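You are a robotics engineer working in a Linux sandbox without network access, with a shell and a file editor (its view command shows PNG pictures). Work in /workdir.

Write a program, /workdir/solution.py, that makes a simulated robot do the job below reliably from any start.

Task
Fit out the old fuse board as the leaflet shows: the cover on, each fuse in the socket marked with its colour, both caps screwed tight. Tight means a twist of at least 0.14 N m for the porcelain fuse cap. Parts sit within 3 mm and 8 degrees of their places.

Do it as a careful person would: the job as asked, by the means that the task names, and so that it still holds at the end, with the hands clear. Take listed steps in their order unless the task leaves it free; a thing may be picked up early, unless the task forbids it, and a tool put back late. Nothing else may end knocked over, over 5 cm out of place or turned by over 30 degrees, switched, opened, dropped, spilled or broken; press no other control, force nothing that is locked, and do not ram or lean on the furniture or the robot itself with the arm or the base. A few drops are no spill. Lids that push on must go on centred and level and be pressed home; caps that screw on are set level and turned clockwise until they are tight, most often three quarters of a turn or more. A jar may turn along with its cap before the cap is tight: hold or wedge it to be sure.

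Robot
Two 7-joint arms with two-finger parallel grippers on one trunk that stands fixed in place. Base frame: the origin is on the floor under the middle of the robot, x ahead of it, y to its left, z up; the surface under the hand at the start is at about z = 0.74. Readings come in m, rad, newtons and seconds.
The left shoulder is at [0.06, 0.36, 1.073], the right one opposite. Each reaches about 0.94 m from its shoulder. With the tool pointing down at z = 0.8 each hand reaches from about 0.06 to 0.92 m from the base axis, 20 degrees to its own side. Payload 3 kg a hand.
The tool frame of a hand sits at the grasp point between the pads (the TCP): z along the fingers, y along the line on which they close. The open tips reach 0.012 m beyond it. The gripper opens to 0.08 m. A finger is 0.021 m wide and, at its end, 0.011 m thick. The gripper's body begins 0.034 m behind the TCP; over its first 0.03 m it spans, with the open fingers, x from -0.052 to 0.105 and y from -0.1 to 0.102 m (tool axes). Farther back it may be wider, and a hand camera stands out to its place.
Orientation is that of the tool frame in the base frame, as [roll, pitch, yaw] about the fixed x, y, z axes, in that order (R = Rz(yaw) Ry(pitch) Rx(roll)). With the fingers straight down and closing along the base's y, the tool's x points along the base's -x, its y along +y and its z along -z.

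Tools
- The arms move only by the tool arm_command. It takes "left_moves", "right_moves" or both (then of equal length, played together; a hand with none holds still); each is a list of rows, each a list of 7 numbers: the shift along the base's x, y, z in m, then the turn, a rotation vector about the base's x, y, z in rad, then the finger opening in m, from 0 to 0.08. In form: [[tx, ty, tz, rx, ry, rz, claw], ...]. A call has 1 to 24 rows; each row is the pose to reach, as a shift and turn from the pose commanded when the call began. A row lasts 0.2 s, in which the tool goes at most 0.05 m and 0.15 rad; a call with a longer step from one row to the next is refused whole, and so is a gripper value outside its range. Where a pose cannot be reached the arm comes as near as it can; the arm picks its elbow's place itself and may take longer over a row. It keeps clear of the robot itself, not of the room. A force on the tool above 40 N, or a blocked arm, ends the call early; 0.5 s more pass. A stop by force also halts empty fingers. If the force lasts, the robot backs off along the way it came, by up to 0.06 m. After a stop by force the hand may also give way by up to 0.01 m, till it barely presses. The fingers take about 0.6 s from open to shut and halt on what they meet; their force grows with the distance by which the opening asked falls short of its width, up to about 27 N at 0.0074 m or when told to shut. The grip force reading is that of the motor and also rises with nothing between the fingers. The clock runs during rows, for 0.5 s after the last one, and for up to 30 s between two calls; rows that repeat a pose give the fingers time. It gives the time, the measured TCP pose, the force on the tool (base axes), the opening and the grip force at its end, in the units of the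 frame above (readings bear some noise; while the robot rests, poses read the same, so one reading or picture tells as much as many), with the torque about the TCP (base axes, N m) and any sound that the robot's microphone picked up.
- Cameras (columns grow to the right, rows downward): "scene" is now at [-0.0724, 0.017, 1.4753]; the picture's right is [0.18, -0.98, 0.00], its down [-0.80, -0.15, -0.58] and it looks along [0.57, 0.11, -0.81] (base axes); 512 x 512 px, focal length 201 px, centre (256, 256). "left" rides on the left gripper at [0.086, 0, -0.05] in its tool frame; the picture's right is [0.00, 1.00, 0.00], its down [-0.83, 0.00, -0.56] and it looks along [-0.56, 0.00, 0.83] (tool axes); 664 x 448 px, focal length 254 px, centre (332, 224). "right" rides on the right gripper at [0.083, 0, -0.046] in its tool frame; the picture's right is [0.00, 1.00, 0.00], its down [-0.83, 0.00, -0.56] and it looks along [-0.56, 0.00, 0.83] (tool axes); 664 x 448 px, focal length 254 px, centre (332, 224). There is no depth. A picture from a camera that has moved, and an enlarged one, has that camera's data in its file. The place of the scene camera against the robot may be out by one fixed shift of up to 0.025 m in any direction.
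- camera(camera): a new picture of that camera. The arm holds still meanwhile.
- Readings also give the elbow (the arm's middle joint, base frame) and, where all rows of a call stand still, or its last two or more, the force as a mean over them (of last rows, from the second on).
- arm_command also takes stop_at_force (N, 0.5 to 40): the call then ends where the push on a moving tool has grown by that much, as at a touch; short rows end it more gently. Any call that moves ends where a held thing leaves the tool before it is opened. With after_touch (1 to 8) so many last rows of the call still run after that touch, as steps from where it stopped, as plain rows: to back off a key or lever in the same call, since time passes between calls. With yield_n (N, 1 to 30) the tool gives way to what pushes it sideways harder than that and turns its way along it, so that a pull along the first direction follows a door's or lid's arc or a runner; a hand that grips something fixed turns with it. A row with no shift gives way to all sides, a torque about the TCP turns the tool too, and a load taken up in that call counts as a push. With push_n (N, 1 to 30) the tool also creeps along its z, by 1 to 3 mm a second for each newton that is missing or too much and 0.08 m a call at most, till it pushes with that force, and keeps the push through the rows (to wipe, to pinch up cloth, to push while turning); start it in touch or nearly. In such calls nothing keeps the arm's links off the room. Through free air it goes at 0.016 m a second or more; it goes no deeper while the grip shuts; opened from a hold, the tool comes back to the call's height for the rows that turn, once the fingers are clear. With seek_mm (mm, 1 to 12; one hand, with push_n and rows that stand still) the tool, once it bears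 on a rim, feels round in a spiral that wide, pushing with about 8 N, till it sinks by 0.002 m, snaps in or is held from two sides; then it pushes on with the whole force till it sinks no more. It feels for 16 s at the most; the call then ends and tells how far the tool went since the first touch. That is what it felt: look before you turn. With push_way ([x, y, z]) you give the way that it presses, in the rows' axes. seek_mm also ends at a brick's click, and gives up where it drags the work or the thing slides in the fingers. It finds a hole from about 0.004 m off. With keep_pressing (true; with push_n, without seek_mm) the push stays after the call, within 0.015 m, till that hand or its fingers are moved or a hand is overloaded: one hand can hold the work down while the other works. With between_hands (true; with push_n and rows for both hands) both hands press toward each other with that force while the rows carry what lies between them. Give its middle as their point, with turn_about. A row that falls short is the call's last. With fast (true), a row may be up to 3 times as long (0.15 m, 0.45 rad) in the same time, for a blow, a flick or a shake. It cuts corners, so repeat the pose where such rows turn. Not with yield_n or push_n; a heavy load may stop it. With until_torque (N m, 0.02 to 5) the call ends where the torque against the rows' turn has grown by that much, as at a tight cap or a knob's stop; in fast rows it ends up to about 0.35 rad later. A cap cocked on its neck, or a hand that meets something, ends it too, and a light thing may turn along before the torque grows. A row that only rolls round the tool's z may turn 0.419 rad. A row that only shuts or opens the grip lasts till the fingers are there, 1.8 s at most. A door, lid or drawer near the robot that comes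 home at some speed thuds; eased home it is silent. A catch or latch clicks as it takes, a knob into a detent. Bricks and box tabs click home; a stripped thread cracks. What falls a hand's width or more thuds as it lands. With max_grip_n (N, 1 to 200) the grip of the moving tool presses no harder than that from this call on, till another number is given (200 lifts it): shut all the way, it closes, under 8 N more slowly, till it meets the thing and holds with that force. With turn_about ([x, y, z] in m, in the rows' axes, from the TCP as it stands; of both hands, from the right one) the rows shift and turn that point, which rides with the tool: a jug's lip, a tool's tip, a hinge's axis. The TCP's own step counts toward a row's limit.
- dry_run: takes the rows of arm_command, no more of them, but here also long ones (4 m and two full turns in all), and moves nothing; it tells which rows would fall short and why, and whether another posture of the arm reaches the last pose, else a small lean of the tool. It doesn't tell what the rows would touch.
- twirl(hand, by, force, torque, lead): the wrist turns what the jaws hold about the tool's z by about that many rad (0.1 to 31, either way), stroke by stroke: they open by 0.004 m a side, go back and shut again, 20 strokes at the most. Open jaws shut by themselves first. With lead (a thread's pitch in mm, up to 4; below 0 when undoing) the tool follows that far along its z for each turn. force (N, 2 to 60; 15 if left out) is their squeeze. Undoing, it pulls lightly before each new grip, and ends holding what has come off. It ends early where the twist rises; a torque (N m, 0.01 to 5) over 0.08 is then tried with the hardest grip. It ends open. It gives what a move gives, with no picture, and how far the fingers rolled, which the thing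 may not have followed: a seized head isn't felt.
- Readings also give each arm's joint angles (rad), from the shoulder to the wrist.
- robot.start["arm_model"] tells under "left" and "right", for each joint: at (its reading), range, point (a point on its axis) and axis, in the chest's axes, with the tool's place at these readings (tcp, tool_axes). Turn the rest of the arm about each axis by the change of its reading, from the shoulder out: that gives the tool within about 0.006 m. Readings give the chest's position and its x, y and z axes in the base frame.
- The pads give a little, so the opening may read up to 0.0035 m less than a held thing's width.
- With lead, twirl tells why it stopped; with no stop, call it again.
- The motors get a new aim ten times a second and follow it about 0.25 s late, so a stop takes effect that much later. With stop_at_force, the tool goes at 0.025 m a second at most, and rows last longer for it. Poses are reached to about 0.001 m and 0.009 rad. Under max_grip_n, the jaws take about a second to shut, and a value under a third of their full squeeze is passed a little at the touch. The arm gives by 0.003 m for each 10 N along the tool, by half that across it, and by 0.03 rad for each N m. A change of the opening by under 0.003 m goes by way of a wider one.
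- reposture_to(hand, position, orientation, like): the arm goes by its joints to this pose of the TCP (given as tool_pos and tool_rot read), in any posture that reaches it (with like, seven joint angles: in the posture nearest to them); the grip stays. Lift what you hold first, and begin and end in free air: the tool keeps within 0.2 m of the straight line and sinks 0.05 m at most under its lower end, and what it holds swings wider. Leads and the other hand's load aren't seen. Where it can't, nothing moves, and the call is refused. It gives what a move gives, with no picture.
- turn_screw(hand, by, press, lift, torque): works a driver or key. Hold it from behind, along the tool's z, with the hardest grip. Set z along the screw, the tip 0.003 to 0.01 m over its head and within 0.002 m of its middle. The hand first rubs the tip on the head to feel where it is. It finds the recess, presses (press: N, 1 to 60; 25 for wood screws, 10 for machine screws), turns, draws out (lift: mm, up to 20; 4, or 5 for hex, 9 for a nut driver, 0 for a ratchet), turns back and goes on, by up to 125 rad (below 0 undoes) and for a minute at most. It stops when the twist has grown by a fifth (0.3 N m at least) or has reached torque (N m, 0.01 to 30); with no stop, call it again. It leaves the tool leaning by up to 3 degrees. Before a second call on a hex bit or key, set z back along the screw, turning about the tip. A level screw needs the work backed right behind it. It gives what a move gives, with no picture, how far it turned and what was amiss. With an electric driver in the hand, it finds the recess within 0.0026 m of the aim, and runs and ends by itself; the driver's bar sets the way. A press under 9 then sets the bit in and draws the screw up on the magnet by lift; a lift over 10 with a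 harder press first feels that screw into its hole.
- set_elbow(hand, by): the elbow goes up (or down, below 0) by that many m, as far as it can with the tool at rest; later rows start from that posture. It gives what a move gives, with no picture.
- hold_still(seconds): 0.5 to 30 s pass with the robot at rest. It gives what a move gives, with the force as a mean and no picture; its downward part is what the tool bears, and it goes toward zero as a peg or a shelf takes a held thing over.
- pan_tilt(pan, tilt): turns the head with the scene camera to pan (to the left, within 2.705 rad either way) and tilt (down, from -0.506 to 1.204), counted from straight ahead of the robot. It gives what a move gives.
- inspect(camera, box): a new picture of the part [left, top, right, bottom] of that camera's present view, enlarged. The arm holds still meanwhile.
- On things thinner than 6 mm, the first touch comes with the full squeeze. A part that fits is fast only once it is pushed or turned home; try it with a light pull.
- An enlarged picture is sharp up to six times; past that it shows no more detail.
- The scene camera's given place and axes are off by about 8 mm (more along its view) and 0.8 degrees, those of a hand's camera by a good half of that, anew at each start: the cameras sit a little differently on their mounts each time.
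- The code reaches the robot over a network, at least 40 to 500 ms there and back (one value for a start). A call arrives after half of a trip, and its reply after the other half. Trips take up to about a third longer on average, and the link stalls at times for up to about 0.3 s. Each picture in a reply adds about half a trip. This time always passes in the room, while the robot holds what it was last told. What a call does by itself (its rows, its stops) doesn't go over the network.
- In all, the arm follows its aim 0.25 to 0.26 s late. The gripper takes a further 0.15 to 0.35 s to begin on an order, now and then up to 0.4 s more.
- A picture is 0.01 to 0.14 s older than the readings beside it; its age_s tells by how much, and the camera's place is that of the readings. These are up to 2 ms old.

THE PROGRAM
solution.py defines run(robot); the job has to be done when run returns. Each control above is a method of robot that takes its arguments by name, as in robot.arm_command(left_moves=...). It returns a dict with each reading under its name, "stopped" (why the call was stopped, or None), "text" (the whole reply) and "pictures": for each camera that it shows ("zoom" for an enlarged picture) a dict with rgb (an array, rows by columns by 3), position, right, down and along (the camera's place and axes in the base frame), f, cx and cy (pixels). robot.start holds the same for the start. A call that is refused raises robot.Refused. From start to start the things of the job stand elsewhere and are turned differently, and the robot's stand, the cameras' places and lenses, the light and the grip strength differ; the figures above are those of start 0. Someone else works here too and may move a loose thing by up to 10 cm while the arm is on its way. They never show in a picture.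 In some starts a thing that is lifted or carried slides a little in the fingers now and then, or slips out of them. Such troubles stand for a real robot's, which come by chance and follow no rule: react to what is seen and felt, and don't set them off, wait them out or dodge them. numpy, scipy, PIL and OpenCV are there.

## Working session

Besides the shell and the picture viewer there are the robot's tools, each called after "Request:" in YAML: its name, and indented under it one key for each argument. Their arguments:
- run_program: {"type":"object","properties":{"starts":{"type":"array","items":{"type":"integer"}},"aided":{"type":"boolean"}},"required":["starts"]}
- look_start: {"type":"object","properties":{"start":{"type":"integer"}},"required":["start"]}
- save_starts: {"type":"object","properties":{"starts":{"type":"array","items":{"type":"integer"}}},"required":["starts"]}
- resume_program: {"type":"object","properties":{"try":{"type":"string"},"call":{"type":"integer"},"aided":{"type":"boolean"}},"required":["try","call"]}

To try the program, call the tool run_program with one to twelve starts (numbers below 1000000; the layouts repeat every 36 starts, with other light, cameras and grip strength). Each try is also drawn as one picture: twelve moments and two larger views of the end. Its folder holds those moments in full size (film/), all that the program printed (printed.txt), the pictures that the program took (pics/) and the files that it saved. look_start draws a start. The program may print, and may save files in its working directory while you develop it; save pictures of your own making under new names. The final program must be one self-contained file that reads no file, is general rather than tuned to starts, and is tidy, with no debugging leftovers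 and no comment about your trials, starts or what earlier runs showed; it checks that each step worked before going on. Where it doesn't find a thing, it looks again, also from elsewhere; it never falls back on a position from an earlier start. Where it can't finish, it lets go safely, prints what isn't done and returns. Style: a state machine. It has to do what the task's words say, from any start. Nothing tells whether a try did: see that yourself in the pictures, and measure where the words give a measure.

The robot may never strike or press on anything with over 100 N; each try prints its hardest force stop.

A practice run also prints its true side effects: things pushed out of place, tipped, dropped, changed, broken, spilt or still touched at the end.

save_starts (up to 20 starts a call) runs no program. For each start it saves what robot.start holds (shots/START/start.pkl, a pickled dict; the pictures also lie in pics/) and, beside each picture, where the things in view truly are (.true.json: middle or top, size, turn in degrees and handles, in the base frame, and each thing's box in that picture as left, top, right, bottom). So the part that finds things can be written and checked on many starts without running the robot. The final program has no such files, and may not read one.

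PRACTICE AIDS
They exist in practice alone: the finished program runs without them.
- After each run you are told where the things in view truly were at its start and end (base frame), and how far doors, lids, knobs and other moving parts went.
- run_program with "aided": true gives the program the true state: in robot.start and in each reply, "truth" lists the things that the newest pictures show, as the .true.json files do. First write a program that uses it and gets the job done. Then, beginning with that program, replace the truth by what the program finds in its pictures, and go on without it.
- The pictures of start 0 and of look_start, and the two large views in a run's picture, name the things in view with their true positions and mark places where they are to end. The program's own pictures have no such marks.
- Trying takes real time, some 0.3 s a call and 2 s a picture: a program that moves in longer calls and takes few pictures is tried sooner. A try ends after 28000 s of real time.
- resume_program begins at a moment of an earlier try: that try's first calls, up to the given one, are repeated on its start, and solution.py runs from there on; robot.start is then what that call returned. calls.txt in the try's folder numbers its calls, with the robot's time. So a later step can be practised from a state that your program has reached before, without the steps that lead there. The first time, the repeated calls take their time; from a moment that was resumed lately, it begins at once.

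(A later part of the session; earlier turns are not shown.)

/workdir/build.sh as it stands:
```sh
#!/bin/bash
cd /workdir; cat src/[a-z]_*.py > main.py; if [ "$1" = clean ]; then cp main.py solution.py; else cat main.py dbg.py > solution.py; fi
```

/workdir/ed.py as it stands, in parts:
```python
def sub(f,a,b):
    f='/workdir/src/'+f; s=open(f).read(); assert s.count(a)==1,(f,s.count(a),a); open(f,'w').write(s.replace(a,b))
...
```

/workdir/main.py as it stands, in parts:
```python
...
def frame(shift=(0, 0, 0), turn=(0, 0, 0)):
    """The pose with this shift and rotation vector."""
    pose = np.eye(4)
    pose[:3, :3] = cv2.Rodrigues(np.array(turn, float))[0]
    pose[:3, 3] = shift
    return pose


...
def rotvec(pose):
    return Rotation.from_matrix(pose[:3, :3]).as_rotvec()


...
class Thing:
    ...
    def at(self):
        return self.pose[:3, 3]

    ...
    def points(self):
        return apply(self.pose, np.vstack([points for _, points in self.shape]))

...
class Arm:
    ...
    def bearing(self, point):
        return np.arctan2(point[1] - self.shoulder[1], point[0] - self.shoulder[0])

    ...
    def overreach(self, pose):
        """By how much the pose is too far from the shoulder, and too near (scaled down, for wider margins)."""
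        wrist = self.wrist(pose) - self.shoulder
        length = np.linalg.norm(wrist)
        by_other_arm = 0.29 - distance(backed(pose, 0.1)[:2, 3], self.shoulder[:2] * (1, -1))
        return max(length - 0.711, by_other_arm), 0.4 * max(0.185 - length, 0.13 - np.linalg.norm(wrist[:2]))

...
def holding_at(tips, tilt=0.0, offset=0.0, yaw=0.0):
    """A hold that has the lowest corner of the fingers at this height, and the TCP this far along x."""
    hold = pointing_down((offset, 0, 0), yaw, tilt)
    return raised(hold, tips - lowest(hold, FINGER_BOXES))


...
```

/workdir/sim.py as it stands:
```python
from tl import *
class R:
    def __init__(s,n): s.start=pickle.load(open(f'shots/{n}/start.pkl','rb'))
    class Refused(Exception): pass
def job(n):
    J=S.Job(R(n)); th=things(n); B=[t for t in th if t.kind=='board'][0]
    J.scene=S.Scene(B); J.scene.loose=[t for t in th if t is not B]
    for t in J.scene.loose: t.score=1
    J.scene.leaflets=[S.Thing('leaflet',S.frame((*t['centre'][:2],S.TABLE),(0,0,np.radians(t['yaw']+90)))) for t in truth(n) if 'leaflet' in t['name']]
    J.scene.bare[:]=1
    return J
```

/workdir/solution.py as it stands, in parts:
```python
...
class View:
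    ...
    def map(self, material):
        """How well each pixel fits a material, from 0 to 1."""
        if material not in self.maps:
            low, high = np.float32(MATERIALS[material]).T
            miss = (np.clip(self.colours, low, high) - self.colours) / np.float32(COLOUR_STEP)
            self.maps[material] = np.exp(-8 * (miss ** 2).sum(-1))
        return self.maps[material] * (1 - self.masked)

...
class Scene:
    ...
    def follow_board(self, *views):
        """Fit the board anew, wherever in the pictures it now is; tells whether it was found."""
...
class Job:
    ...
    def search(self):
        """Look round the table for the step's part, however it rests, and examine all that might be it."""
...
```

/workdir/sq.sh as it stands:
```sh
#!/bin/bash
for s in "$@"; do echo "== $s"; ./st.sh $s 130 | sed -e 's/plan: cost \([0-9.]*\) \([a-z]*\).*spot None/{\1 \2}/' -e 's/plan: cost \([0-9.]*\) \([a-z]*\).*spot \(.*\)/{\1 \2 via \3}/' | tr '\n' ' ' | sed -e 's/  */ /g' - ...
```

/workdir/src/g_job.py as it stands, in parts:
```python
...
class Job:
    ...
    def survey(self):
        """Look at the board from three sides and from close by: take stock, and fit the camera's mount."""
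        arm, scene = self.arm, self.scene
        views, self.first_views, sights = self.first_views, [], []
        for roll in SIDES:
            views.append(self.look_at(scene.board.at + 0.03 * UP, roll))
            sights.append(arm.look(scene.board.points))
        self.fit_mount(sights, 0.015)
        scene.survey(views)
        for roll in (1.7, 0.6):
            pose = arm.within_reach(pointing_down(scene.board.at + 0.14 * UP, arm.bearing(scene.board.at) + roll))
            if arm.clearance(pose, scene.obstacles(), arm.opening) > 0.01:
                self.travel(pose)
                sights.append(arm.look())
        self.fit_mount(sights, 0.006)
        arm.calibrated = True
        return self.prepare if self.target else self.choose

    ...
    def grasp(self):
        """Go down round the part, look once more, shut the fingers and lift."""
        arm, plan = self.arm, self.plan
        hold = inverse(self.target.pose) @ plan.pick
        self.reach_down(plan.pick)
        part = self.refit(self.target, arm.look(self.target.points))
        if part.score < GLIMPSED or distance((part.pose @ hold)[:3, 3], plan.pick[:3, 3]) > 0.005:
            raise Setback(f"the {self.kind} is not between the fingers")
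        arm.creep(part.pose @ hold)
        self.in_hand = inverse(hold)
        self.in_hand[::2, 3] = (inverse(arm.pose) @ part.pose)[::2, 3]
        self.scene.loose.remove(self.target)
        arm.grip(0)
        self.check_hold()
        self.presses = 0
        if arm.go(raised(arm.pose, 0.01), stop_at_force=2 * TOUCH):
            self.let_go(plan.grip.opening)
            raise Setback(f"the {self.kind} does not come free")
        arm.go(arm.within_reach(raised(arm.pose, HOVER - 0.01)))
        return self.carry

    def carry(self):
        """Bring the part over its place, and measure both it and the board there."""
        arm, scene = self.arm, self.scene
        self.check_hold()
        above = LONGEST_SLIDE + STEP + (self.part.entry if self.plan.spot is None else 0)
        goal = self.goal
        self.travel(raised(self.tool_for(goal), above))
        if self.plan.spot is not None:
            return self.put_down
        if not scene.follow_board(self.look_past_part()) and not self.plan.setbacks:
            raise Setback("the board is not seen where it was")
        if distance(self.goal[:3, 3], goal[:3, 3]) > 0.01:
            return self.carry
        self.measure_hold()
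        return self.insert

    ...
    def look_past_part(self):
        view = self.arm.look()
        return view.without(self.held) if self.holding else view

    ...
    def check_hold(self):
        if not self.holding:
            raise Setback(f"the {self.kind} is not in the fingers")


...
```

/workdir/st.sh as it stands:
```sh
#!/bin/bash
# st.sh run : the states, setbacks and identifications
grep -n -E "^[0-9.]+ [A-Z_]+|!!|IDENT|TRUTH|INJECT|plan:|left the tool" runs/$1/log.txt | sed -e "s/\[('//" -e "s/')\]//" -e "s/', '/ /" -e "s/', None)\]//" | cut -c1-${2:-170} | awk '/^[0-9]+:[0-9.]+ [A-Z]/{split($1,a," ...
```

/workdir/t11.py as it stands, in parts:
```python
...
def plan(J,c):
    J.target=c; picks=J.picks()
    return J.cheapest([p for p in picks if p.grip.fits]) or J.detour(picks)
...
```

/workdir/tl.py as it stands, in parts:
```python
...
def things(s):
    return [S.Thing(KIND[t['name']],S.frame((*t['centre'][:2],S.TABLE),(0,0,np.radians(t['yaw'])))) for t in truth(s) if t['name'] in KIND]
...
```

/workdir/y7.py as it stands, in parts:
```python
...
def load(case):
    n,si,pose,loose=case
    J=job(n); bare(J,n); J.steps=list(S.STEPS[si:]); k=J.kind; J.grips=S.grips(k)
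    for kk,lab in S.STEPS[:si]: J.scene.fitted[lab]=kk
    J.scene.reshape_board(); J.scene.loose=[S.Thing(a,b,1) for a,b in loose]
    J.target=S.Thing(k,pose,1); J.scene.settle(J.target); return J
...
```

```bash
cd /workdir && cat dbg.py | head -120; ./sq.sh runs/048_start187 | tail -5; tail -40 runs/048_start187/printed.txt | cut -c1-200
```

```text
# ---- development hooks
import pickle as _pickle, functools as _ft, time as _time
np.set_printoptions(precision=3, suppress=True, linewidth=200)
_count = [0]
_look = Arm.look
_log = open("log.txt", "w")
_job = [None]
_jl = open("joints.txt", "w")
def _p(*a):
    print(*a, file=_log); _log.flush()
def _saving_look(self, zoom_on=None):
    view = _look(self, zoom_on)
    j = _job[0]
    _pickle.dump(dict(rgb=np.uint8(view.rgb), focal=view.focal, centre=view.centre, given=view.given, tool=view.tool, gap=self.gap, mount=view.mount.copy(), side=self.side, t=self.readings["t"],
                      in_hand=j.in_hand, step=j.steps[:1], board=j.scene and (j.scene.board.pose, j.scene.board.shape)), open("v%03d.pkl" % _count[0], "wb"))
    _p("    v%03d" % _count[0], "zoom" if zoom_on is not None else "whole")
    _count[0] += 1
    return view
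Arm.look = _saving_look
_call = Arm.call
def _logging_call(self, control, **a):
    r = _call(self, control, **a)
    rows = a.get(self.side + "_moves", [])
    _p("      %.1f %s %d rows %s pos %s gap %.4f F %s %s %s" % (r["t"], control, len(rows), {k: v for k, v in a.items() if not k.endswith("moves") and control != "reposture_to"} or "", np.round(self.pose[:3, 3], 4).tolist(), self.gap, str(r[self.side + "_ft_force"]) + " Tz %.2f" % self.twist + " W%.1f" % (self.mirror * self.joints[0] - self.bearing(self.wrist(self.pose))) + (" J%s" % np.round(self.joints, 1).tolist() if "short" in r["text"] or control == "reposture_to" else ""), (r["stopped"] or "")[:90],
        " | ".join(l for l in r["text"].split("\n") if any(w in l for w in ("short", "sound", "rolled", "since", "heard")))))
    _jl.write(repr((self.side, r["t"], self.pose.round(4).tolist(), list(self.joints))) + "\n"); _jl.flush()
    return r
Arm.call = _logging_call
_fit = fit
def fit(thing, views, slack, start_within, *a, **k):
    before = thing.at.copy()
    _fit(thing, views, slack, start_within, *a, **k)
    import sys
    who = sys._getframe(1).f_code.co_name
    if who not in ("detect", "follow_board", "identify", "<listcomp>x") and not (who == "<genexpr>" and sys._getframe(2).f_code.co_name not in ("approach", "seen_in_place")):
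        _p("      fit[%s] %s score %.2f at %s moved %s tilt %.1f" % (who, thing.kind, thing.score, np.round(thing.at, 4).tolist(), np.round((thing.at - before) * 1000, 1), np.degrees(np.arccos(min(1, thing.pose[2, 2])))))
    return thing
def _wrap(name):
    f = getattr(Job, name)
    @_ft.wraps(f)
    def g(self):
        _job[0] = self
        _p("%.1f %s %s" % (self.arm.readings["t"], name.upper(), self.steps[:1])); t0 = _time.process_time()
        try:
            nxt = f(self)
        except Exception as e:
            _p("  !!", repr(e)); raise
        if name in ("survey", "search", "approach", "recover") and self.scene:
            _p("   loose:", [(t.kind, np.round(t.at[:2], 3).tolist(), round(t.score, 2)) for t in self.scene.loose])
        if name == "survey":
            _p("   leaflets:", [(np.round(t.at[:2], 3).tolist(), round(np.degrees(rotvec(t.pose)[2]))) for t in self.scene.leaflets], self.scene.labels, self.arm.mount * 1000)
        if name == "prepare" and self.plan:
            p = self.plan; _p("   plan: cost %.2f %s pick %s gripcost %.2f spot %s" % (p.cost, p.arm.side, p.arm.split(p.pick), p.grip.cost, None if p.spot is None else p.spot[:3, 3]))
        if _time.process_time() - t0 > 3: _p("   cpu %.1f" % (_time.process_time() - t0))
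        return nxt
    setattr(Job, name, g)
for _n in "find_board survey choose search prepare drag approach grasp carry set_aside put_down insert check seat tighten next_step recover give_up finish".split():
    _wrap(_n)
_identify = Scene.identify
def _log_identify(self, views, kind, place, likely):
    part = _identify(self, views, kind, place, likely)
    _pickle.dump(dict(kind=kind, place=place, leaflets=[l.pose for l in self.leaflets], found=part.pose, score=part.score), open("id%03d.pkl" % (_count[0] - 3), "wb"))
    _p("   IDENTIFY v%d at %s -> score %.2f support %.0f middle %s z-axis %s tilt %.0f" % (_count[0] - 3, place, part.score, part.support, part.middle, part.pose[:3, 2], np.degrees(np.arccos(np.clip(part.pose[2, 2], -1, 1)))))
    return part
Scene.identify = _log_identify
== runs/048_start187
 
Setback in carry: the arm did not get to its pose
Setback in carry: the board is not seen where it was
Setback in carry: the arm did not get to its pose
Setback in approach: the cap is not where it was seen
Setback in drag: there is no way to take the cap where it is
Not done: cap (red socket)grep: runs/runs/048_start187/log.txt: No such file or directory
```

```bash
cd /workdir && tail -40 runs/047_start236/printed.txt | cut -c1-200; cat z9.py; ls runs/047_start236
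```

```text
Setback in approach: the cover is not where it was seen
Setback in drag: there is no way to take the cover where it is
Setback in drag: there is no way to take the cover where it is
Setback in drag: there is no way to take the cover where it is
Not done: cover, green fuse (green socket), red fuse (red socket), cap (green socket), cap (red socket)
# how far out can a lone part be taken, by its turn against the bearing?
from sim import *
J=job(20); J.scene.loose=[]; J.scene.leaflets=[]; J.scene.board.pose=S.frame((0.5,0.1,S.TABLE)); arm=J.arms[0]
for kind in ('cover','cap','red fuse'):
    J.steps=[s for s in S.STEPS if s[0]==kind]; J.grips=S.grips(kind)
    for yaw in (0,30,45,60,75,90) if kind=='cover' else (0,):
        row=''
        for r in np.arange(0.86,0.965,0.01):
            b=0.2; at=arm.shoulder+r*np.array([np.cos(b),np.sin(b),0]); at[2]=S.TABLE
            J.target=S.Thing(kind,S.frame(at,(0,0,b+np.radians(yaw))),1)
            row+='P' if J.picks() else 'd' if next(J.drags(),None) else '-'
        print(kind,yaw,row,flush=True)
print('r = 0.86 .. 0.96')
for n in range(36):
    o=[]
    for t in things(n):
        r=min(S.distance(t.at[:2],a.shoulder[:2]) for a in J.arms)
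        if r>0.79 and t.kind!='board': o.append('%s %.3f y%d'%(t.kind,r,abs((np.degrees(S.rotvec(t.pose)[2]-arm.bearing(t.at))+90)%180-90)) if t.kind=='cover' else '%s %.3f'%(t.kind,r))
    if o: print(n,o,end='; ')
calls.txt
film
film.png
id012.pkl
id018.pkl
id021.pkl
id024.pkl
id030.pkl
id033.pkl
id036.pkl
joints.txt
log.txt
pics
printed.txt
solution.py
v000.pkl
v001.pkl
v002.pkl
v003.pkl
v004.pkl
v005.pkl
v006.pkl
v007.pkl
v008.pkl
v009.pkl
v010.pkl
v011.pkl
v012.pkl
v013.pkl
v014.pkl
v015.pkl
v016.pkl
v017.pkl
v018.pkl
v019.pkl
v020.pkl
v021.pkl
v022.pkl
v023.pkl
v024.pkl
v025.pkl
v026.pkl
v027.pkl
v028.pkl
v029.pkl
v030.pkl
v031.pkl
v032.pkl
v033.pkl
v034.pkl
v035.pkl
v036.pkl
v037.pkl
v038.pkl
```

```bash
cd /workdir && cat sim.py; grep -n "IDENTIFY\|DRAG\|PREPARE" runs/048_start187/log.txt | tail -12 | cut -c1-200; grep -n "IDENTIFY\|DRAG\|PREPARE" runs/047_start236/log.txt | tail -22 | cut -c1-200; python3 - <<'E'
import pickle
s=pickle.load(open('shots/20/start.pkl','rb'))
for k,v in s['arm_model']['right'].items(): print(k,v)
E
```

```text
from tl import *
class R:
    def __init__(s,n): s.start=pickle.load(open(f'shots/{n}/start.pkl','rb'))
    class Refused(Exception): pass
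def job(n):
    J=S.Job(R(n)); th=things(n); B=[t for t in th if t.kind=='board'][0]
    J.scene=S.Scene(B); J.scene.loose=[t for t in th if t is not B]
    for t in J.scene.loose: t.score=1
    J.scene.leaflets=[S.Thing('leaflet',S.frame((*t['centre'][:2],S.TABLE),(0,0,np.radians(t['yaw']+90)))) for t in truth(n) if 'leaflet' in t['name']]
    J.scene.bare[:]=1
    return J
924:   IDENTIFY v110 at [ 0.952 -0.327  0.752] -> score 0.70 support 139 middle [ 0.951 -0.33   0.756] z-axis [ 0.027  0.014 -1.   ] tilt 178
929:982.4 PREPARE [('cap', 'red')]
930:982.4 PREPARE [('cap', 'red')]
931:982.4 DRAG [('cap', 'red')]
972:   IDENTIFY v116 at [ 0.952 -0.33   0.752] -> score 0.74 support 168 middle [ 0.952 -0.333  0.757] z-axis [ 0.015  0.004 -1.   ] tilt 179
977:1041.1 PREPARE [('cap', 'red')]
978:1041.1 PREPARE [('cap', 'red')]
979:1041.1 DRAG [('cap', 'red')]
1020:   IDENTIFY v122 at [ 0.958 -0.336  0.752] -> score 0.74 support 167 middle [ 0.958 -0.338  0.756] z-axis [ 0.011  0.003 -1.   ] tilt 179
1025:1096.1 PREPARE [('cap', 'red')]
1026:1096.1 PREPARE [('cap', 'red')]
1027:1096.1 DRAG [('cap', 'red')]
26:34.9 PREPARE [('cover', None)]
64:   IDENTIFY v12 at [ 0.937 -0.048  0.752] -> score 0.78 support 343 middle [ 0.935 -0.05   0.757] z-axis [0.013 0.001 1.   ] tilt 1
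67:74.5 PREPARE [('cover', None)]
68:74.5 PREPARE [('cover', None)]
69:74.5 DRAG [('cover', None)]
100:   IDENTIFY v18 at [0.637 0.03  0.762] -> score 0.22 support -112 middle [ 0.65  -0.004  0.774] z-axis [-0.338 -0.752 -0.566] tilt 124
118:   IDENTIFY v21 at [ 0.647 -0.039  0.779] -> score 0.19 support -121 middle [ 0.657 -0.013  0.772] z-axis [-0.753 -0.393 -0.528] tilt 122
136:   IDENTIFY v24 at [ 0.94  -0.048  0.752] -> score 0.77 support 336 middle [ 0.935 -0.05   0.757] z-axis [ 0.013 -0.     1.   ] tilt 1
139:150.9 PREPARE [('cover', None)]
140:150.9 PREPARE [('cover', None)]
141:150.9 DRAG [('cover', None)]
172:   IDENTIFY v30 at [0.637 0.024 0.762] -> score 0.19 support -116 middle [ 0.666 -0.007  0.765] z-axis [-0.236 -0.685 -0.69 ] tilt 134
190:   IDENTIFY v33 at [ 0.647 -0.039  0.779] -> score 0.16 support -121 middle [ 0.657 -0.013  0.769] z-axis [-0.631 -0.426 -0.649] tilt 130
208:   IDENTIFY v36 at [ 0.94  -0.048  0.752] -> score 0.79 support 361 middle [ 0.935 -0.05   0.757] z-axis [0.014 0.002 1.   ] tilt 1
211:236.0 PREPARE [('cover', None)]
212:236.0 DRAG [('cover', None)]
at [0.17541, 0.09564, 0.08866, 2.02737, -0.00995, 1.0191, 0.26878]
range [[-2.86234, 2.86234], [-1.72788, 1.72788], [-2.86234, 2.86234], [0.10472, 3.03687], [-2.86234, 2.86234], [-0.57596, 3.12414], [-3.64774, 2.07694]]
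point [[0.06, -0.36, 0.0], [0.06, -0.36, 0.0], [0.0897, -0.3547, 0.3146], [0.169, -0.3333, 0.3067], [0.5262, -0.2357, 0.1756], [0.5262, -0.2357, 0.1756], [0.611, -0.2124, 0.0686]]
axis [[0.0, 0.0, 1.0], [-0.1745, 0.9847, 0.0], [0.0941, 0.0167, 0.9954], [-0.2605, 0.9654, 0.0085], [0.8209, 0.2261, -0.5243], [-0.2656, 0.9641, 0.0], [-0.0001, 0.0, -1.0]]
slides [False, False, False, False, False, False, False]
tcp [0.611, -0.2124, -0.0314]
tool_axes [[-1.0, 0.0, 0.0001], [0.0, 1.0, 0.0], [-0.0001, 0.0, -1.0]]
```

```bash
cd /workdir && grep -v "fit\[\|    v[0-9]" runs/048_start187/log.txt | awk '/NEXT_STEP/{n++} n>=4' | cut -c1-230 | head -150
```

```text
565.8 NEXT_STEP [('cap', 'green')]
565.8 CHOOSE [('cap', 'red')]
565.8 PREPARE [('cap', 'red')]
   plan: cost 2.11 right pick [ 0.026  0.881  0.763 -0.    -0.75   0.     2.33 ] gripcost 1.12 spot None
565.8 APPROACH [('cap', 'red')]
      572.2 arm_command 7 rows  pos [0.9003, -0.3406, 0.8074] gap 0.0473 F [0.6, -0.1, 0.5] Tz 0.00 W-0.0  
  !! Setback('the cap is not where it was seen')
572.2 RECOVER [('cap', 'red')]
      575.0 arm_command 1 rows  pos [0.9005, -0.3416, 0.8086] gap 0.0473 F [0.0, 0.4, -0.6] Tz 0.01 W-0.0  
      576.6 arm_command 4 rows  pos [0.8592, -0.3381, 0.8532] gap 0.0473 F [0.1, 0.2, -0.5] Tz 0.00 W0.0  
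   loose: [('stand', [0.484, -0.017], 0.9), ('cap', [1.012, -0.529], 0.55)]
576.6 SEARCH [('cap', 'red')]
      578.2 arm_command 5 rows  pos [0.857, -0.3397, 1.0493] gap 0.0473 F [0.6, -0.2, 0.5] Tz 0.02 W-0.1  
      583.8 arm_command 24 rows  pos [0.8092, -0.1739, 1.048] gap 0.0795 F [0.4, -0.3, -0.1] Tz 0.01 W0.4  
      586.4 arm_command 10 rows  pos [0.7789, -0.115, 1.0502] gap 0.0795 F [0.0, 0.1, -0.2] Tz -0.01 W0.4  
      589.3 arm_command 9 rows  pos [0.6462, -0.3463, 1.0505] gap 0.0795 F [0.8, 0.2, -1.6] Tz 0.03 W0.8  
      590.6 arm_command 2 rows  pos [0.6447, -0.3449, 1.1207] gap 0.0795 F [-0.5, -0.8, -0.9] Tz 0.00 W0.8  
      592.8 reposture_to 0 rows  pos [0.6445, -0.3444, 1.1203] gap 0.0795 F [0.6, 0.9, -0.4] Tz 0.02 W0.2 J[0.2, -0.0, -0.2, 2.0, -0.0, 0.9, 0.0]  
      595.3 arm_command 9 rows  pos [0.791, -0.5714, 1.0504] gap 0.0795 F [0.4, 1.4, 0.0] Tz 0.05 W0.1  
      602.4 arm_command 1 rows  pos [0.7976, -0.5532, 1.0509] gap 0.0795 F [-0.3, 0.7, 0.4] Tz -0.02 W0.1  
      605.0 arm_command 9 rows  pos [0.7066, -0.3477, 1.0484] gap 0.0795 F [0.4, 0.2, -0.5] Tz 0.00 W0.2  
      607.7 arm_command 9 rows  pos [0.7906, -0.144, 1.0481] gap 0.0795 F [-0.9, -0.1, 0.6] Tz -0.01 W0.2  
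   IDENTIFY v74 at [ 0.952 -0.345  0.752] -> score 0.82 support 170 middle [ 0.95  -0.344  0.757] z-axis [-0.265  0.964  0.033] tilt 88
      TRUTH [0.747, -0.097, 0.809] yaw 57.0 tilt 0 [0.792, 0.825]
      TRUTH [0.95, -0.344, 0.757] yaw 15.0 tilt 90 [0.738, 0.776]
   loose: [('stand', [0.484, -0.017], 0.91), ('cap', [0.945, -0.335], 0.73), ('cap', [0.466, 0.023], 0.41)]
   cpu 12.1
607.7 PREPARE [('cap', 'red')]
607.7 PREPARE [('cap', 'red')]
607.7 DRAG [('cap', 'red')]
   INJECT drag [-0.009  0.034  0.   ]
   INJECT drag [ 0.009 -0.034  0.   ]
   INJECT drag [-0.016  0.058  0.   ]
      625.4 arm_command 24 rows  pos [0.9066, -0.274, 0.9111] gap 0.0000 F [0.4, -0.2, -0.7] Tz 0.01 W-0.1  
      628.1 arm_command 10 rows  pos [0.9493, -0.3383, 0.8493] gap 0.0000 F [0.0, -0.8, -0.2] Tz -0.01 W-0.2  
      630.8 arm_command 2 rows {'stop_at_force': 4} pos [0.9478, -0.3374, 0.7998] gap 0.0000 F [-0.2, 0.4, 0.7] Tz 0.01 W-0.2  
      632.3 arm_command 4 rows {'stop_at_force': 4} pos [0.949, -0.3395, 0.7927] gap 0.0000 F [0.1, -0.2, 0.1] Tz 0.00 W-0.2  
      634.1 arm_command 4 rows {'stop_at_force': 4} pos [0.9496, -0.3391, 0.7893] gap 0.0000 F [0.6, 0.6, 0.5] Tz 0.01 W-0.2 stopped in row 4 (right hand): the force on the tool changed by as much as was asked; the  
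      638.1 arm_command 16 rows {'push_n': 4, 'push_way': [0, 0, -1]} pos [0.9327, -0.2816, 0.7816] gap 0.0000 F [-0.3, -0.1, -0.5] Tz -0.04 W-0.2  
      640.0 arm_command 6 rows  pos [0.9318, -0.2827, 0.8416] gap 0.0000 F [-0.2, 0.2, 0.6] Tz 0.01 W-0.2  
   cpu 3.6
640.0 SEARCH [('cap', 'red')]
      641.8 arm_command 5 rows  pos [0.9343, -0.2788, 1.0528] gap 0.0000 F [-0.2, -0.2, -0.6] Tz 0.02 W-0.3  
      647.3 arm_command 24 rows  pos [0.8175, -0.1421, 1.048] gap 0.0799 F [0.5, 0.6, -0.9] Tz 0.07 W0.0  
      649.8 arm_command 9 rows  pos [0.7713, -0.0975, 1.051] gap 0.0799 F [0.1, -0.2, 0.1] Tz -0.01 W0.1  
      652.5 arm_command 9 rows  pos [0.6969, -0.3105, 1.0492] gap 0.0799 F [0.5, 0.3, 0.6] Tz -0.01 W0.1  
      655.3 arm_command 9 rows  pos [0.804, -0.4983, 1.051] gap 0.0799 F [0.3, -0.4, -0.1] Tz -0.03 W-0.0  
      661.9 arm_command 1 rows  pos [0.7998, -0.5244, 1.0502] gap 0.0799 F [0.4, 0.2, -0.4] Tz -0.02 W-0.0  
      664.6 arm_command 9 rows  pos [0.7036, -0.3226, 1.0496] gap 0.0799 F [-0.3, 0.3, 1.0] Tz 0.02 W0.1  
      667.3 arm_command 9 rows  pos [0.7743, -0.1167, 1.0486] gap 0.0799 F [0.2, 0.1, -0.6] Tz 0.00 W0.1  
   IDENTIFY v80 at [ 0.946 -0.312  0.752] -> score 0.74 support 168 middle [ 0.944 -0.314  0.757] z-axis [-0.001 -0.002 -1.   ] tilt 180
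      TRUTH [0.747, -0.097, 0.809] yaw 57.0 tilt 0 [0.792, 0.825]
      TRUTH [0.944, -0.313, 0.756] yaw 1.0 tilt 180 [0.74, 0.773]
   loose: [('stand', [0.484, -0.017], 0.94), ('cap', [1.024, -0.535], 0.51), ('cap', [0.938, -0.306], 0.5)]
   cpu 12.1
667.3 PREPARE [('cap', 'red')]
667.3 PREPARE [('cap', 'red')]
667.3 DRAG [('cap', 'red')]
   INJECT drag [0.035 0.    0.   ]
   INJECT drag [0.03  0.017 0.   ]
   INJECT drag [0.018 0.03  0.   ]
   INJECT drag [0.    0.035 0.   ]
   INJECT drag [-0.017  0.03   0.   ]
      687.1 arm_command 24 rows  pos [0.8993, -0.2465, 0.9073] gap 0.0001 F [-0.1, 0.4, -0.2] Tz 0.05 W-0.2  
      689.8 arm_command 10 rows  pos [0.9407, -0.3089, 0.8491] gap 0.0001 F [0.2, 0.1, 0.9] Tz 0.01 W-0.2  
      692.5 arm_command 2 rows {'stop_at_force': 4} pos [0.9396, -0.308, 0.797] gap 0.0001 F [0.4, 0.3, -0.4] Tz -0.01 W-0.2  
      694.0 arm_command 4 rows {'stop_at_force': 4} pos [0.9414, -0.3086, 0.7921] gap 0.0001 F [0.1, -0.1, -0.7] Tz 0.01 W-0.2  
      695.4 arm_command 4 rows {'stop_at_force': 4} pos [0.942, -0.3082, 0.7881] gap 0.0001 F [-1.1, -1.3, 1.3] Tz 0.03 W-0.2  
      696.7 arm_command 5 rows {'stop_at_force': 4} pos [0.9422, -0.3082, 0.788] gap 0.0001 F [-0.2, -0.3, 2.5] Tz 0.02 W-0.2 stopped in row 3 (right hand): the force on the tool changed by as much as was asked; the  
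      700.5 arm_command 16 rows {'push_n': 4, 'push_way': [0, 0, -1]} pos [0.9243, -0.2785, 0.7798] gap 0.0001 F [0.0, 0.0, 0.0] Tz 0.01 W-0.2  
      702.6 arm_command 7 rows  pos [0.9239, -0.279, 0.8391] gap 0.0001 F [-0.4, 0.0, -0.2] Tz 0.04 W-0.2  
   cpu 6.3
702.6 SEARCH [('cap', 'red')]
      704.3 arm_command 5 rows  pos [0.9274, -0.2804, 1.0485] gap 0.0001 F [0.3, -0.1, -0.6] Tz 0.00 W-0.3  
      709.8 arm_command 24 rows  pos [0.815, -0.133, 1.0508] gap 0.0794 F [0.0, -0.7, -0.5] Tz 0.01 W-0.0  
      712.4 arm_command 9 rows  pos [0.7729, -0.0934, 1.0509] gap 0.0794 F [0.3, -0.2, 0.8] Tz -0.02 W0.1  
      715.1 arm_command 9 rows  pos [0.6855, -0.3022, 1.0479] gap 0.0794 F [0.0, 0.0, 0.3] Tz -0.02 W-0.0  
      718.0 arm_command 9 rows  pos [0.8101, -0.5021, 1.0521] gap 0.0794 F [-0.6, -0.3, 0.8] Tz 0.03 W-0.1  
      724.4 arm_command 1 rows  pos [0.7986, -0.5258, 1.0488] gap 0.0794 F [0.9, 0.7, -0.3] Tz -0.01 W-0.0  
      727.0 arm_command 9 rows  pos [0.7049, -0.328, 1.0533] gap 0.0794 F [0.2, -0.3, 0.4] Tz -0.02 W0.0  
      730.5 arm_command 9 rows  pos [0.7741, -0.1191, 1.0487] gap 0.0794 F [-0.2, 0.2, -0.8] Tz 0.03 W0.1  
   IDENTIFY v86 at [ 0.946 -0.315  0.752] -> score 0.73 support 163 middle [ 0.945 -0.317  0.757] z-axis [ 0.001  0.002 -1.   ] tilt 180
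      TRUTH [0.747, -0.097, 0.809] yaw 57.0 tilt 0 [0.792, 0.825]
      TRUTH [0.945, -0.317, 0.756] yaw -3.0 tilt 180 [0.74, 0.773]
   loose: [('stand', [0.483, -0.016], 0.93), ('cap', [0.944, -0.314], 0.74)]
   cpu 11.6
730.5 PREPARE [('cap', 'red')]
730.5 DRAG [('cap', 'red')]
   INJECT drag [0.035 0.    0.   ]
   INJECT drag [0.03  0.017 0.   ]
   INJECT drag [0.018 0.03  0.   ]
   INJECT drag [0.    0.035 0.   ]
   INJECT drag [-0.017  0.03   0.   ]
      750.5 arm_command 24 rows  pos [0.9001, -0.2492, 0.9058] gap 0.0000 F [-0.1, 0.9, -0.8] Tz 0.00 W-0.2  
      753.9 arm_command 10 rows  pos [0.9422, -0.3119, 0.8498] gap 0.0000 F [-0.4, -0.7, -0.4] Tz -0.01 W-0.3  
      756.6 arm_command 2 rows {'stop_at_force': 4} pos [0.9426, -0.3107, 0.7968] gap 0.0000 F [0.0, -0.2, 0.2] Tz 0.00 W-0.2  
      758.1 arm_command 4 rows {'stop_at_force': 4} pos [0.9428, -0.311, 0.7933] gap 0.0000 F [-0.2, 0.6, -0.6] Tz 0.00 W-0.2  
      759.5 arm_command 4 rows {'stop_at_force': 4} pos [0.9426, -0.3111, 0.7881] gap 0.0000 F [-1.2, 0.3, 2.7] Tz 0.00 W-0.2  
      760.9 arm_command 5 rows {'stop_at_force': 4} pos [0.9426, -0.3111, 0.7882] gap 0.0000 F [-0.1, 0.1, 2.4] Tz 0.00 W-0.2 stopped in row 4 (right hand): the force on the tool changed by as much as was asked; the  
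      764.7 arm_command 16 rows {'push_n': 4, 'push_way': [0, 0, -1]} pos [0.9255, -0.2804, 0.7789] gap 0.0000 F [-0.1, 0.3, 0.6] Tz 0.00 W-0.2  
      766.6 arm_command 6 rows  pos [0.9249, -0.2808, 0.8383] gap 0.0000 F [0.1, 0.1, 0.2] Tz -0.01 W-0.2  
   cpu 6.9
766.6 SEARCH [('cap', 'red')]
      768.2 arm_command 5 rows  pos [0.9245, -0.2812, 1.0505] gap 0.0000 F [0.5, -0.3, -0.8] Tz 0.01 W-0.4  
      773.8 arm_command 24 rows  pos [0.8184, -0.1374, 1.051] gap 0.0798 F [0.4, 0.1, -0.4] Tz -0.01 W-0.1  
      776.2 arm_command 9 rows  pos [0.7752, -0.0946, 1.0498] gap 0.0798 F [0.1, -0.4, 0.1] Tz 0.03 W0.0  
      779.2 arm_command 9 rows  pos [0.6898, -0.3069, 1.0511] gap 0.0798 F [-0.4, -0.8, -0.5] Tz 0.01 W-0.1  
      781.9 arm_command 9 rows  pos [0.8092, -0.5009, 1.0475] gap 0.0798 F [-0.1, 0.6, -0.3] Tz -0.03 W-0.1  
      788.9 arm_command 1 rows  pos [0.8006, -0.5293, 1.051] gap 0.0798 F [-0.4, -0.5, 0.0] Tz -0.01 W-0.1  
      792.3 arm_command 9 rows  pos [0.7044, -0.3345, 1.0513] gap 0.0798 F [-0.1, -0.2, 0.4] Tz 0.00 W-0.0  
      795.0 arm_command 9 rows  pos [0.7812, -0.1247, 1.0467] gap 0.0798 F [-0.1, -0.3, 0.2] Tz 0.00 W0.0  
   IDENTIFY v92 at [ 0.949 -0.321  0.752] -> score 0.75 support 172 middle [ 0.947 -0.321  0.757] z-axis [-0.     0.004 -1.   ] tilt 180
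      TRUTH [0.747, -0.097, 0.809] yaw 57.0 tilt 0 [0.792, 0.825]
      TRUTH [0.947, -0.32, 0.756] yaw -6.0 tilt 180 [0.74, 0.773]
   loose: [('stand', [0.483, -0.016], 0.93), ('cap', [0.945, -0.317], 0.73), ('cap', [1.023, -0.537], 0.47), ('cap', [0.468, 0.019], 0.43)]
   cpu 12.0
795.0 PREPARE [('cap', 'red')]
795.0 PREPARE [('cap', 'red')]
795.0 DRAG [('cap', 'red')]
   INJECT drag [0.035 0.    0.   ]
   INJECT drag [0.03  0.017 0.   ]
   INJECT drag [0.018 0.03  0.   ]
   INJECT drag [0.    0.035 0.   ]
   INJECT drag [-0.017  0.03   0.   ]
      815.4 arm_command 24 rows  pos [0.9036, -0.253, 0.9088] gap 0.0002 F [-0.7, 0.5, -0.7] Tz -0.03 W-0.2  
      818.1 arm_command 10 rows  pos [0.9427, -0.3165, 0.8493] gap 0.0002 F [0.1, 0.2, 0.3] Tz -0.01 W-0.3  
      820.8 arm_command 2 rows {'stop_at_force': 4} pos [0.9451, -0.3137, 0.796] gap 0.0002 F [0.0, -0.3, -1.4] Tz -0.03 W-0.2  
      822.2 arm_command 4 rows {'stop_at_force': 4} pos [0.9442, -0.3154, 0.7918] gap 0.0002 F [0.5, 0.5, 0.5] Tz -0.01 W-0.2  
      823.7 arm_command 4 rows {'stop_at_force': 4} pos [0.9447, -0.3161, 0.7877] gap 0.0002 F [-0.2, 0.5, 3.5] Tz 0.04 W-0.2  
      825.1 arm_command 4 rows {'stop_at_force': 4} pos [0.9448, -0.3163, 0.7879] gap 0.0002 F [-0.4, -0.4, 2.3] Tz 0.01 W-0.2 stopped in row 4 (right hand): the force on the tool changed by as much as was asked; the  
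      829.0 arm_command 16 rows {'push_n': 4, 'push_way': [0, 0, -1]} pos [0.9268, -0.2865, 0.7803] gap 0.0002 F [-0.1, 0.2, 0.1] Tz 0.00 W-0.2  
      831.0 arm_command 7 rows  pos [0.9271, -0.2868, 0.8398] gap 0.0002 F [-0.1, -0.2, -0.5] Tz 0.00 W-0.2  
   cpu 6.6
831.0 SEARCH [('cap', 'red')]
      832.7 arm_command 5 rows  pos [0.9252, -0.2864, 1.0496] gap 0.0002 F [0.1, -0.1, -0.2] Tz 0.00 W-0.4  
      838.2 arm_command 24 rows  pos [0.8233, -0.1415, 1.0505] gap 0.0798 F [-0.1, -0.4, -0.4] Tz 0.01 W-0.1  
      840.8 arm_command 9 rows  pos [0.7762, -0.0984, 1.0485] gap 0.0798 F [0.1, 0.0, -0.5] Tz -0.01 W0.0  
      843.5 arm_command 9 rows  pos [0.6903, -0.3112, 1.0497] gap 0.0798 F [0.3, 0.1, 0.8] Tz 0.00 W-0.1  
      846.2 arm_command 9 rows  pos [0.8001, -0.5023, 1.053] gap 0.0798 F [-0.2, -1.0, -1.7] Tz 0.01 W-0.1  
      852.5 arm_command 1 rows  pos [0.7998, -0.5294, 1.0503] gap 0.0798 F [0.6, 1.2, -0.4] Tz -0.01 W-0.1  
      855.2 arm_command 9 rows  pos [0.7038, -0.334, 1.0506] gap 0.0798 F [0.6, 0.3, -0.3] Tz 0.02 W-0.0  
      857.9 arm_command 9 rows  pos [0.785, -0.1233, 1.0478] gap 0.0798 F [0.0, -0.1, -0.2] Tz 0.00 W0.0  
   IDENTIFY v98 at [ 0.949 -0.321  0.752] -> score 0.71 support 141 middle [ 0.948 -0.323  0.756] z-axis [ 0.002  0.001 -1.   ] tilt 180
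      TRUTH [0.747, -0.097, 0.809] yaw 57.0 tilt 0 [0.792, 0.825]
      TRUTH [0.948, -0.323, 0.756] yaw -7.0 tilt 180 [0.74, 0.773]
   loose: [('stand', [0.484, -0.017], 0.94), ('cap', [0.947, -0.321], 0.75)]
   cpu 11.6
857.9 PREPARE [('cap', 'red')]
857.9 DRAG [('cap', 'red')]
   INJECT drag [0.035 0.    0.   ]
```

```bash
cd /workdir && export OMP_NUM_THREADS=1 OPENBLAS_NUM_THREADS=1 && cat > r1.py <<'E'
from sim import *
sh=[np.array([0.06,-0.36]),np.array([0.06,0.36])]
rng=np.random.default_rng(0)
res={}
for n in range(36):
    o=[]
    for t in things(n):
        if t.kind in('board','stand','leaflet'): continue
        r=min(np.linalg.norm(t.at[:2]-s) for s in sh)
        a=rng.uniform(0,6.28,4000); d=rng.uniform(0.04,0.1,4000)
        p=t.at[:2]+np.c_[np.cos(a),np.sin(a)]*d[:,None]
        rr=np.min([np.linalg.norm(p-s,axis=1) for s in sh],axis=0)
        res.setdefault(t.kind,[]).append(rr)
        if r>0.79: o.append('%s %.3f'%(t.kind,r))
    if o: print(n,o,end='; ')
print()
for k,v in res.items():
    v=np.concatenate(v); print(k,len(v)//4000,[ (x,round((v>x).mean(),3)) for x in (0.87,0.88,0.89,0.90,0.91,0.92,0.93,0.95)])
E
python3 r1.py; grep -l "not where it was seen" runs/04[3-7]_*/printed.txt | while read f; do echo $f $(grep "not where it was seen" $f | cut -d: -f2); done; ls -d runs/04[3-7]_* | wc -l; grep -v "fit\[\|    v[0-9]" runs/048_start187/log.txt | grep -n "INJECT drop\|TRUTH\|loose\|plan" | head -30 | cut -c1-260
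```

```text
4 ['cap 0.860']; 5 ['cover 0.859']; 6 ['cap 0.839']; 7 ['cap 0.865']; 9 ['cover 0.834']; 15 ['cover 0.885']; 18 ['cover 0.887', 'green fuse 0.837']; 19 ['cover 0.837']; 20 ['cover 0.875']; 21 ['cap 0.832']; 22 ['cap 0.806']; 27 ['cover 0.822']; 28 ['cover 0.821']; 29 ['cover 0.793', 'green fuse 0.802']; 30 ['cover 0.794']; 32 ['cap 0.811']; 33 ['cap 0.807']; 34 ['cap 0.875']; 35 ['green fuse 0.807']; 
cover 36 [(0.87, np.float64(0.098)), (0.88, np.float64(0.08)), (0.89, np.float64(0.066)), (0.9, np.float64(0.053)), (0.91, np.float64(0.042)), (0.92, np.float64(0.031)), (0.93, np.float64(0.022)), (0.95, np.float64(0.009))]
red fuse 36 [(0.87, np.float64(0.0)), (0.88, np.float64(0.0)), (0.89, np.float64(0.0)), (0.9, np.float64(0.0)), (0.91, np.float64(0.0)), (0.92, np.float64(0.0)), (0.93, np.float64(0.0)), (0.95, np.float64(0.0))]
green fuse 36 [(0.87, np.float64(0.013)), (0.88, np.float64(0.008)), (0.89, np.float64(0.005)), (0.9, np.float64(0.002)), (0.91, np.float64(0.001)), (0.92, np.float64(0.0)), (0.93, np.float64(0.0)), (0.95, np.float64(0.0))]
cap 72 [(0.87, np.float64(0.032)), (0.88, np.float64(0.026)), (0.89, np.float64(0.021)), (0.9, np.float64(0.016)), (0.91, np.float64(0.012)), (0.92, np.float64(0.008)), (0.93, np.float64(0.005)), (0.95, np.float64(0.002))]
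runs/043_start10/printed.txt the cover is not where it was seen
runs/044_start10/printed.txt the cap is not where it was seen
runs/044_start18/printed.txt the cover is not where it was seen
runs/045_start205/printed.txt the cap is not where it was seen
runs/045_start206/printed.txt the cap is not where it was seen
runs/045_start211/printed.txt the cap is not where it was seen
runs/045_start215/printed.txt the cover is not where it was seen
runs/046_start216/printed.txt the cover is not where it was seen
runs/046_start222/printed.txt the cover is not where it was seen
runs/046_start225/printed.txt the cover is not where it was seen
runs/047_start236/printed.txt the cover is not where it was seen
runs/047_start237/printed.txt the cap is not where it was seen
runs/047_start239/printed.txt the cover is not where it was seen
50
10:   loose: [('red fuse', [0.656, -0.284], 0.91), ('stand', [0.484, -0.017], 0.89), ('cap', [0.918, -0.256], 0.86), ('cover', [0.821, -0.365], 0.81), ('green fuse', [0.568, 0.085], 0.71), ('cap', [1.011, -0.542], 0.53), ('cap', [0.655, 0.183], 0.41)]
15:   plan: cost 0.64 right pick [-0.007  0.761  0.759  0.     0.    -0.     0.944] gripcost 0.00 spot None
18:   loose: [('stand', [0.484, -0.017], 0.89), ('cap', [0.918, -0.256], 0.86), ('green fuse', [0.568, 0.085], 0.71), ('red fuse', [0.658, -0.284], 0.65), ('cap', [1.011, -0.542], 0.53), ('cap', [0.655, 0.183], 0.41), ('cover', [0.822, -0.364], 0.71)]
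45:   plan: cost 0.12 right pick [ 0.719  0.675  0.776  0.    -0.     0.     0.066] gripcost 0.00 spot None
49:   loose: [('stand', [0.484, -0.017], 0.89), ('cap', [0.918, -0.256], 0.86), ('red fuse', [0.658, -0.284], 0.65), ('cap', [1.011, -0.542], 0.53), ('green fuse', [0.567, 0.085], 0.88)]
58:   INJECT drop in carry 0 of 7
65:   loose: [('stand', [0.484, -0.017], 0.89), ('cap', [0.918, -0.256], 0.86), ('red fuse', [0.658, -0.284], 0.65), ('cap', [1.011, -0.542], 0.53)]
75:      TRUTH [0.642, 0.025, 0.751] yaw -132.0 tilt 90 [0.738, 0.763]
76:   loose: [('cap', [0.655, 0.084], 0.93), ('stand', [0.485, -0.017], 0.91), ('red fuse', [0.656, -0.284], 0.89), ('cap', [0.918, -0.257], 0.8), ('cap', [1.012, -0.529], 0.55)]
79:   plan: cost 3.73 right pick [ 0.567  0.7    0.758  0.135  0.152 -0.    -2.077] gripcost 2.10 spot [0.54  0.1   0.751]
83:   loose: [('stand', [0.485, -0.017], 0.91), ('red fuse', [0.656, -0.284], 0.89), ('cap', [0.655, 0.084], 0.85), ('cap', [0.918, -0.257], 0.8), ('cap', [1.012, -0.529], 0.55), ('green fuse', [0.623, 0.042], 0.88)]
85:   plan: cost 5.09 right pick [ 0.566  0.701  0.758 -0.132 -0.147  0.     1.059] gripcost 3.10 spot [0.51  0.13  0.751]
90:   loose: [('stand', [0.485, -0.017], 0.91), ('red fuse', [0.656, -0.284], 0.89), ('cap', [0.918, -0.257], 0.8), ('cap', [0.656, 0.083], 0.73), ('cap', [1.012, -0.529], 0.55), ('green fuse', [0.622, 0.043], 0.86)]
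116:      TRUTH [0.492, 0.148, 0.751] yaw 45.0 tilt 90 [0.738, 0.763]
117:   loose: [('red fuse', [0.656, -0.285], 1.0), ('stand', [0.484, -0.019], 0.98), ('cap', [0.918, -0.257], 0.8), ('cap', [0.655, 0.083], 0.63), ('cap', [1.012, -0.529], 0.55)]
120:   plan: cost 3.51 right pick [ 0.885  0.667  0.76  -0.514 -0.525  0.     0.697] gripcost 2.38 spot None
123:   loose: [('red fuse', [0.656, -0.285], 1.0), ('stand', [0.484, -0.019], 0.98), ('cap', [0.918, -0.257], 0.8), ('cap', [0.655, 0.083], 0.63), ('cap', [1.012, -0.529], 0.55), ('green fuse', [0.511, 0.13], 0.85)]
125:   plan: cost 5.44 right pick [ 0.884  0.668  0.76  -0.518 -0.521  0.     0.69 ] gripcost 3.38 spot None
128:   loose: [('red fuse', [0.656, -0.285], 1.0), ('stand', [0.484, -0.019], 0.98), ('cap', [0.918, -0.257], 0.8), ('cap', [0.655, 0.083], 0.63), ('cap', [1.012, -0.529], 0.55), ('green fuse', [0.511, 0.129], 0.89)]
142:   loose: [('red fuse', [0.656, -0.285], 1.0), ('stand', [0.484, -0.019], 0.98), ('cap', [0.918, -0.257], 0.8), ('cap', [0.655, 0.083], 0.63), ('cap', [1.012, -0.529], 0.55)]
171:   plan: cost 0.15 right pick [ 0.126  0.6    0.776  0.    -0.     0.     0.136] gripcost 0.00 spot None
175:   loose: [('stand', [0.484, -0.019], 0.98), ('cap', [0.916, -0.257], 0.87), ('cap', [0.655, 0.083], 0.63), ('cap', [1.012, -0.529], 0.55), ('red fuse', [0.657, -0.283], 0.87)]
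211:   plan: cost 1.28 right pick [ 0.119  0.862  0.763  0.129 -0.483  0.     2.499] gripcost 0.75 spot None
214:   loose: [('stand', [0.484, -0.019], 0.98), ('cap', [0.655, 0.083], 0.63), ('cap', [1.012, -0.529], 0.55), ('cap', [0.919, -0.255], 0.98)]
223:   INJECT drop in carry 11 of 13
229:   loose: [('stand', [0.484, -0.019], 0.98), ('cap', [0.655, 0.083], 0.63), ('cap', [1.012, -0.529], 0.55)]
239:      TRUTH [0.655, 0.084, 0.756] yaw -140.0 tilt 0 [0.74, 0.773]
240:      TRUTH [0.95, -0.344, 0.757] yaw 15.0 tilt 90 [0.738, 0.776]
245:      TRUTH [0.655, 0.084, 0.756] yaw -140.0 tilt 0 [0.74, 0.773]
246:      TRUTH [0.95, -0.344, 0.757] yaw 15.0 tilt 90 [0.738, 0.776]
```

```bash
cd /workdir && export OMP_NUM_THREADS=1 OPENBLAS_NUM_THREADS=1 && cat > r2.py <<'E'
from sim import *
d=pickle.load(open('runs/047_start236/id012.pkl','rb'))
J=job(20); arm=J.arms[0]
c=S.Thing('cover',d['found'],1)
print(c.at, np.degrees(S.rotvec(c.pose)[2]), np.degrees(arm.bearing(c.at)))
top=c.points[c.points[:,2]>c.points[:,2].max()-0.003]
r=np.linalg.norm((top-arm.shoulder)[:,:2],axis=1); print(r.min(), top[r.argmin()])
for rr in (0.89,0.9,0.905,0.91,0.915):
  for tilt in (0.6,0.75,0.85,0.95):
    at=np.r_[arm.shoulder[:2]+(rr,0),0.776]
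    p=S.frame(at)@S.holding_at(0,tilt,yaw=np.pi)
    print(rr,tilt,np.round(arm.overreach(p)[0]+0.711,4),np.round(p[:3,3]-at,4),end=' | ')
  print()
E
python3 r2.py
```

```text
[ 0.93 -0.05  0.74] 114.58374486916537 19.510455968769747
0.8982602858883734 [ 0.89 -0.01  0.77]
0.89 0.6 0.7185 [0.   0.   0.02] | 0.89 0.75 0.7102 [0.   0.   0.02] | 0.89 0.85 0.7083 [0.   0.   0.02] | 0.89 0.95 0.7095 [0.   0.   0.02] | 
0.9 0.6 0.7282 [0.   0.   0.02] | 0.9 0.75 0.7198 [0.   0.   0.02] | 0.9 0.85 0.7179 [0.   0.   0.02] | 0.9 0.95 0.719 [0.   0.   0.02] | 
0.905 0.6 0.7331 [0.   0.   0.02] | 0.905 0.75 0.7247 [0.   0.   0.02] | 0.905 0.85 0.7227 [0.   0.   0.02] | 0.905 0.95 0.7237 [0.   0.   0.02] | 
0.91 0.6 0.738 [0.   0.   0.02] | 0.91 0.75 0.7295 [0.   0.   0.02] | 0.91 0.85 0.7275 [0.   0.   0.02] | 0.91 0.95 0.7284 [0.   0.   0.02] | 
0.915 0.6 0.7429 [0.   0.   0.02] | 0.915 0.75 0.7343 [0.   0.   0.02] | 0.915 0.85 0.7323 [0.   0.   0.02] | 0.915 0.95 0.7332 [0.   0.   0.02] | 
```

```bash
cd /workdir && ./build.sh clean && python3 - <<'E'
import ast,re,collections
src=open('solution.py').read(); tree=ast.parse(src)
names=set()
for n in ast.walk(tree):
    if isinstance(n,(ast.FunctionDef,ast.ClassDef)): names.add(n.name)
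    elif isinstance(n,ast.Name) and isinstance(n.ctx,ast.Store): names.add(n.id)
    elif isinstance(n,ast.Attribute) and isinstance(n.ctx,ast.Store): names.add(n.attr)
    elif isinstance(n,ast.alias): names.add(n.asname or n.name)
    elif isinstance(n,ast.arg): names.add(n.arg)
cnt=collections.Counter(re.findall(r'\w+',src))
print('once:',[n for n in names if cnt[n]<2])
for f in ast.walk(tree):
    if isinstance(f,ast.FunctionDef):
        st={n.id for n in ast.walk(f) if isinstance(n,ast.Name) and isinstance(n.ctx,ast.Store)}|{a.arg for a in f.args.args}
        ld={n.id for n in ast.walk(f) if isinstance(n,ast.Name) and isinstance(n.ctx,ast.Load)}
        u=st-ld-{'_','self'}
        if u: print(f.name,u)
print(len(src.splitlines()), max(map(len,src.splitlines())), [l for l in src.splitlines() if re.search(r'open\(|pickle|truth|print\(',l)])
E
md5sum solution.py
```

```text
once: ['__post_init__']
carry {'arm'}
1652 120 ['                print(f"Setback in {state.__name__}: {trouble}")', '        print(f"Not done: {left}" if left else "The board is fitted out.")']
68d9122569eeb2cbbfd1a31dd88b07dc  solution.py
```

```bash
cd /workdir && cat ed.py && python3 - <<'E'
from ed import *
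sub('src/g_job.py','''        arm, scene = self.arm, self.scene
        self.check_hold()
        above =''','''        self.check_hold()
        above =''')
sub('src/g_job.py','''        if not scene.follow_board(self.look_past_part()) and not self.plan.setbacks:''','''        if not self.scene.follow_board(self.look_past_part()) and not self.plan.setbacks:''')
E
./build.sh clean; grep -n -A16 "def carry" solution.py; python3 -c "import solution"
```

```text
def sub(f,a,b):
    f='/workdir/src/'+f; s=open(f).read(); assert s.count(a)==1,(f,s.count(a),a); open(f,'w').write(s.replace(a,b))
def between(f,a,b,new):
    f='/workdir/src/'+f; s=open(f).read(); assert s.count(a)==1,(f,a); i=s.index(a); j=s.index(b,i+1); open(f,'w').write(s[:i]+new+s[j:])
1232:    def carry(self):
1233-        """Bring the part over its place, and measure both it and the board there."""
1234-        arm, scene = self.arm, self.scene
1235-        self.check_hold()
1236-        above = LONGEST_SLIDE + STEP + (self.part.entry if self.plan.spot is None else 0)
1237-        goal = self.goal
1238-        self.travel(raised(self.tool_for(goal), above))
1239-        if self.plan.spot is not None:
1240-            return self.put_down
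1241-        if not scene.follow_board(self.look_past_part()) and not self.plan.setbacks:
1242-            raise Setback("the board is not seen where it was")
1243-        if distance(self.goal[:3, 3], goal[:3, 3]) > 0.01:
1244-            return self.carry
1245-        self.measure_hold()
1246-        return self.insert
1247-
1248-    def set_aside(self):Traceback (most recent call last):
  File "<stdin>", line 2, in <module>
  File "/workdir/ed.py", line 2, in sub
    f='/workdir/src/'+f; s=open(f).read(); assert s.count(a)==1,(f,s.count(a),a); open(f,'w').write(s.replace(a,b))
                           ~~~~^^^
FileNotFoundError: [Errno 2] No such file or directory: '/workdir/src/src/g_job.py'
```

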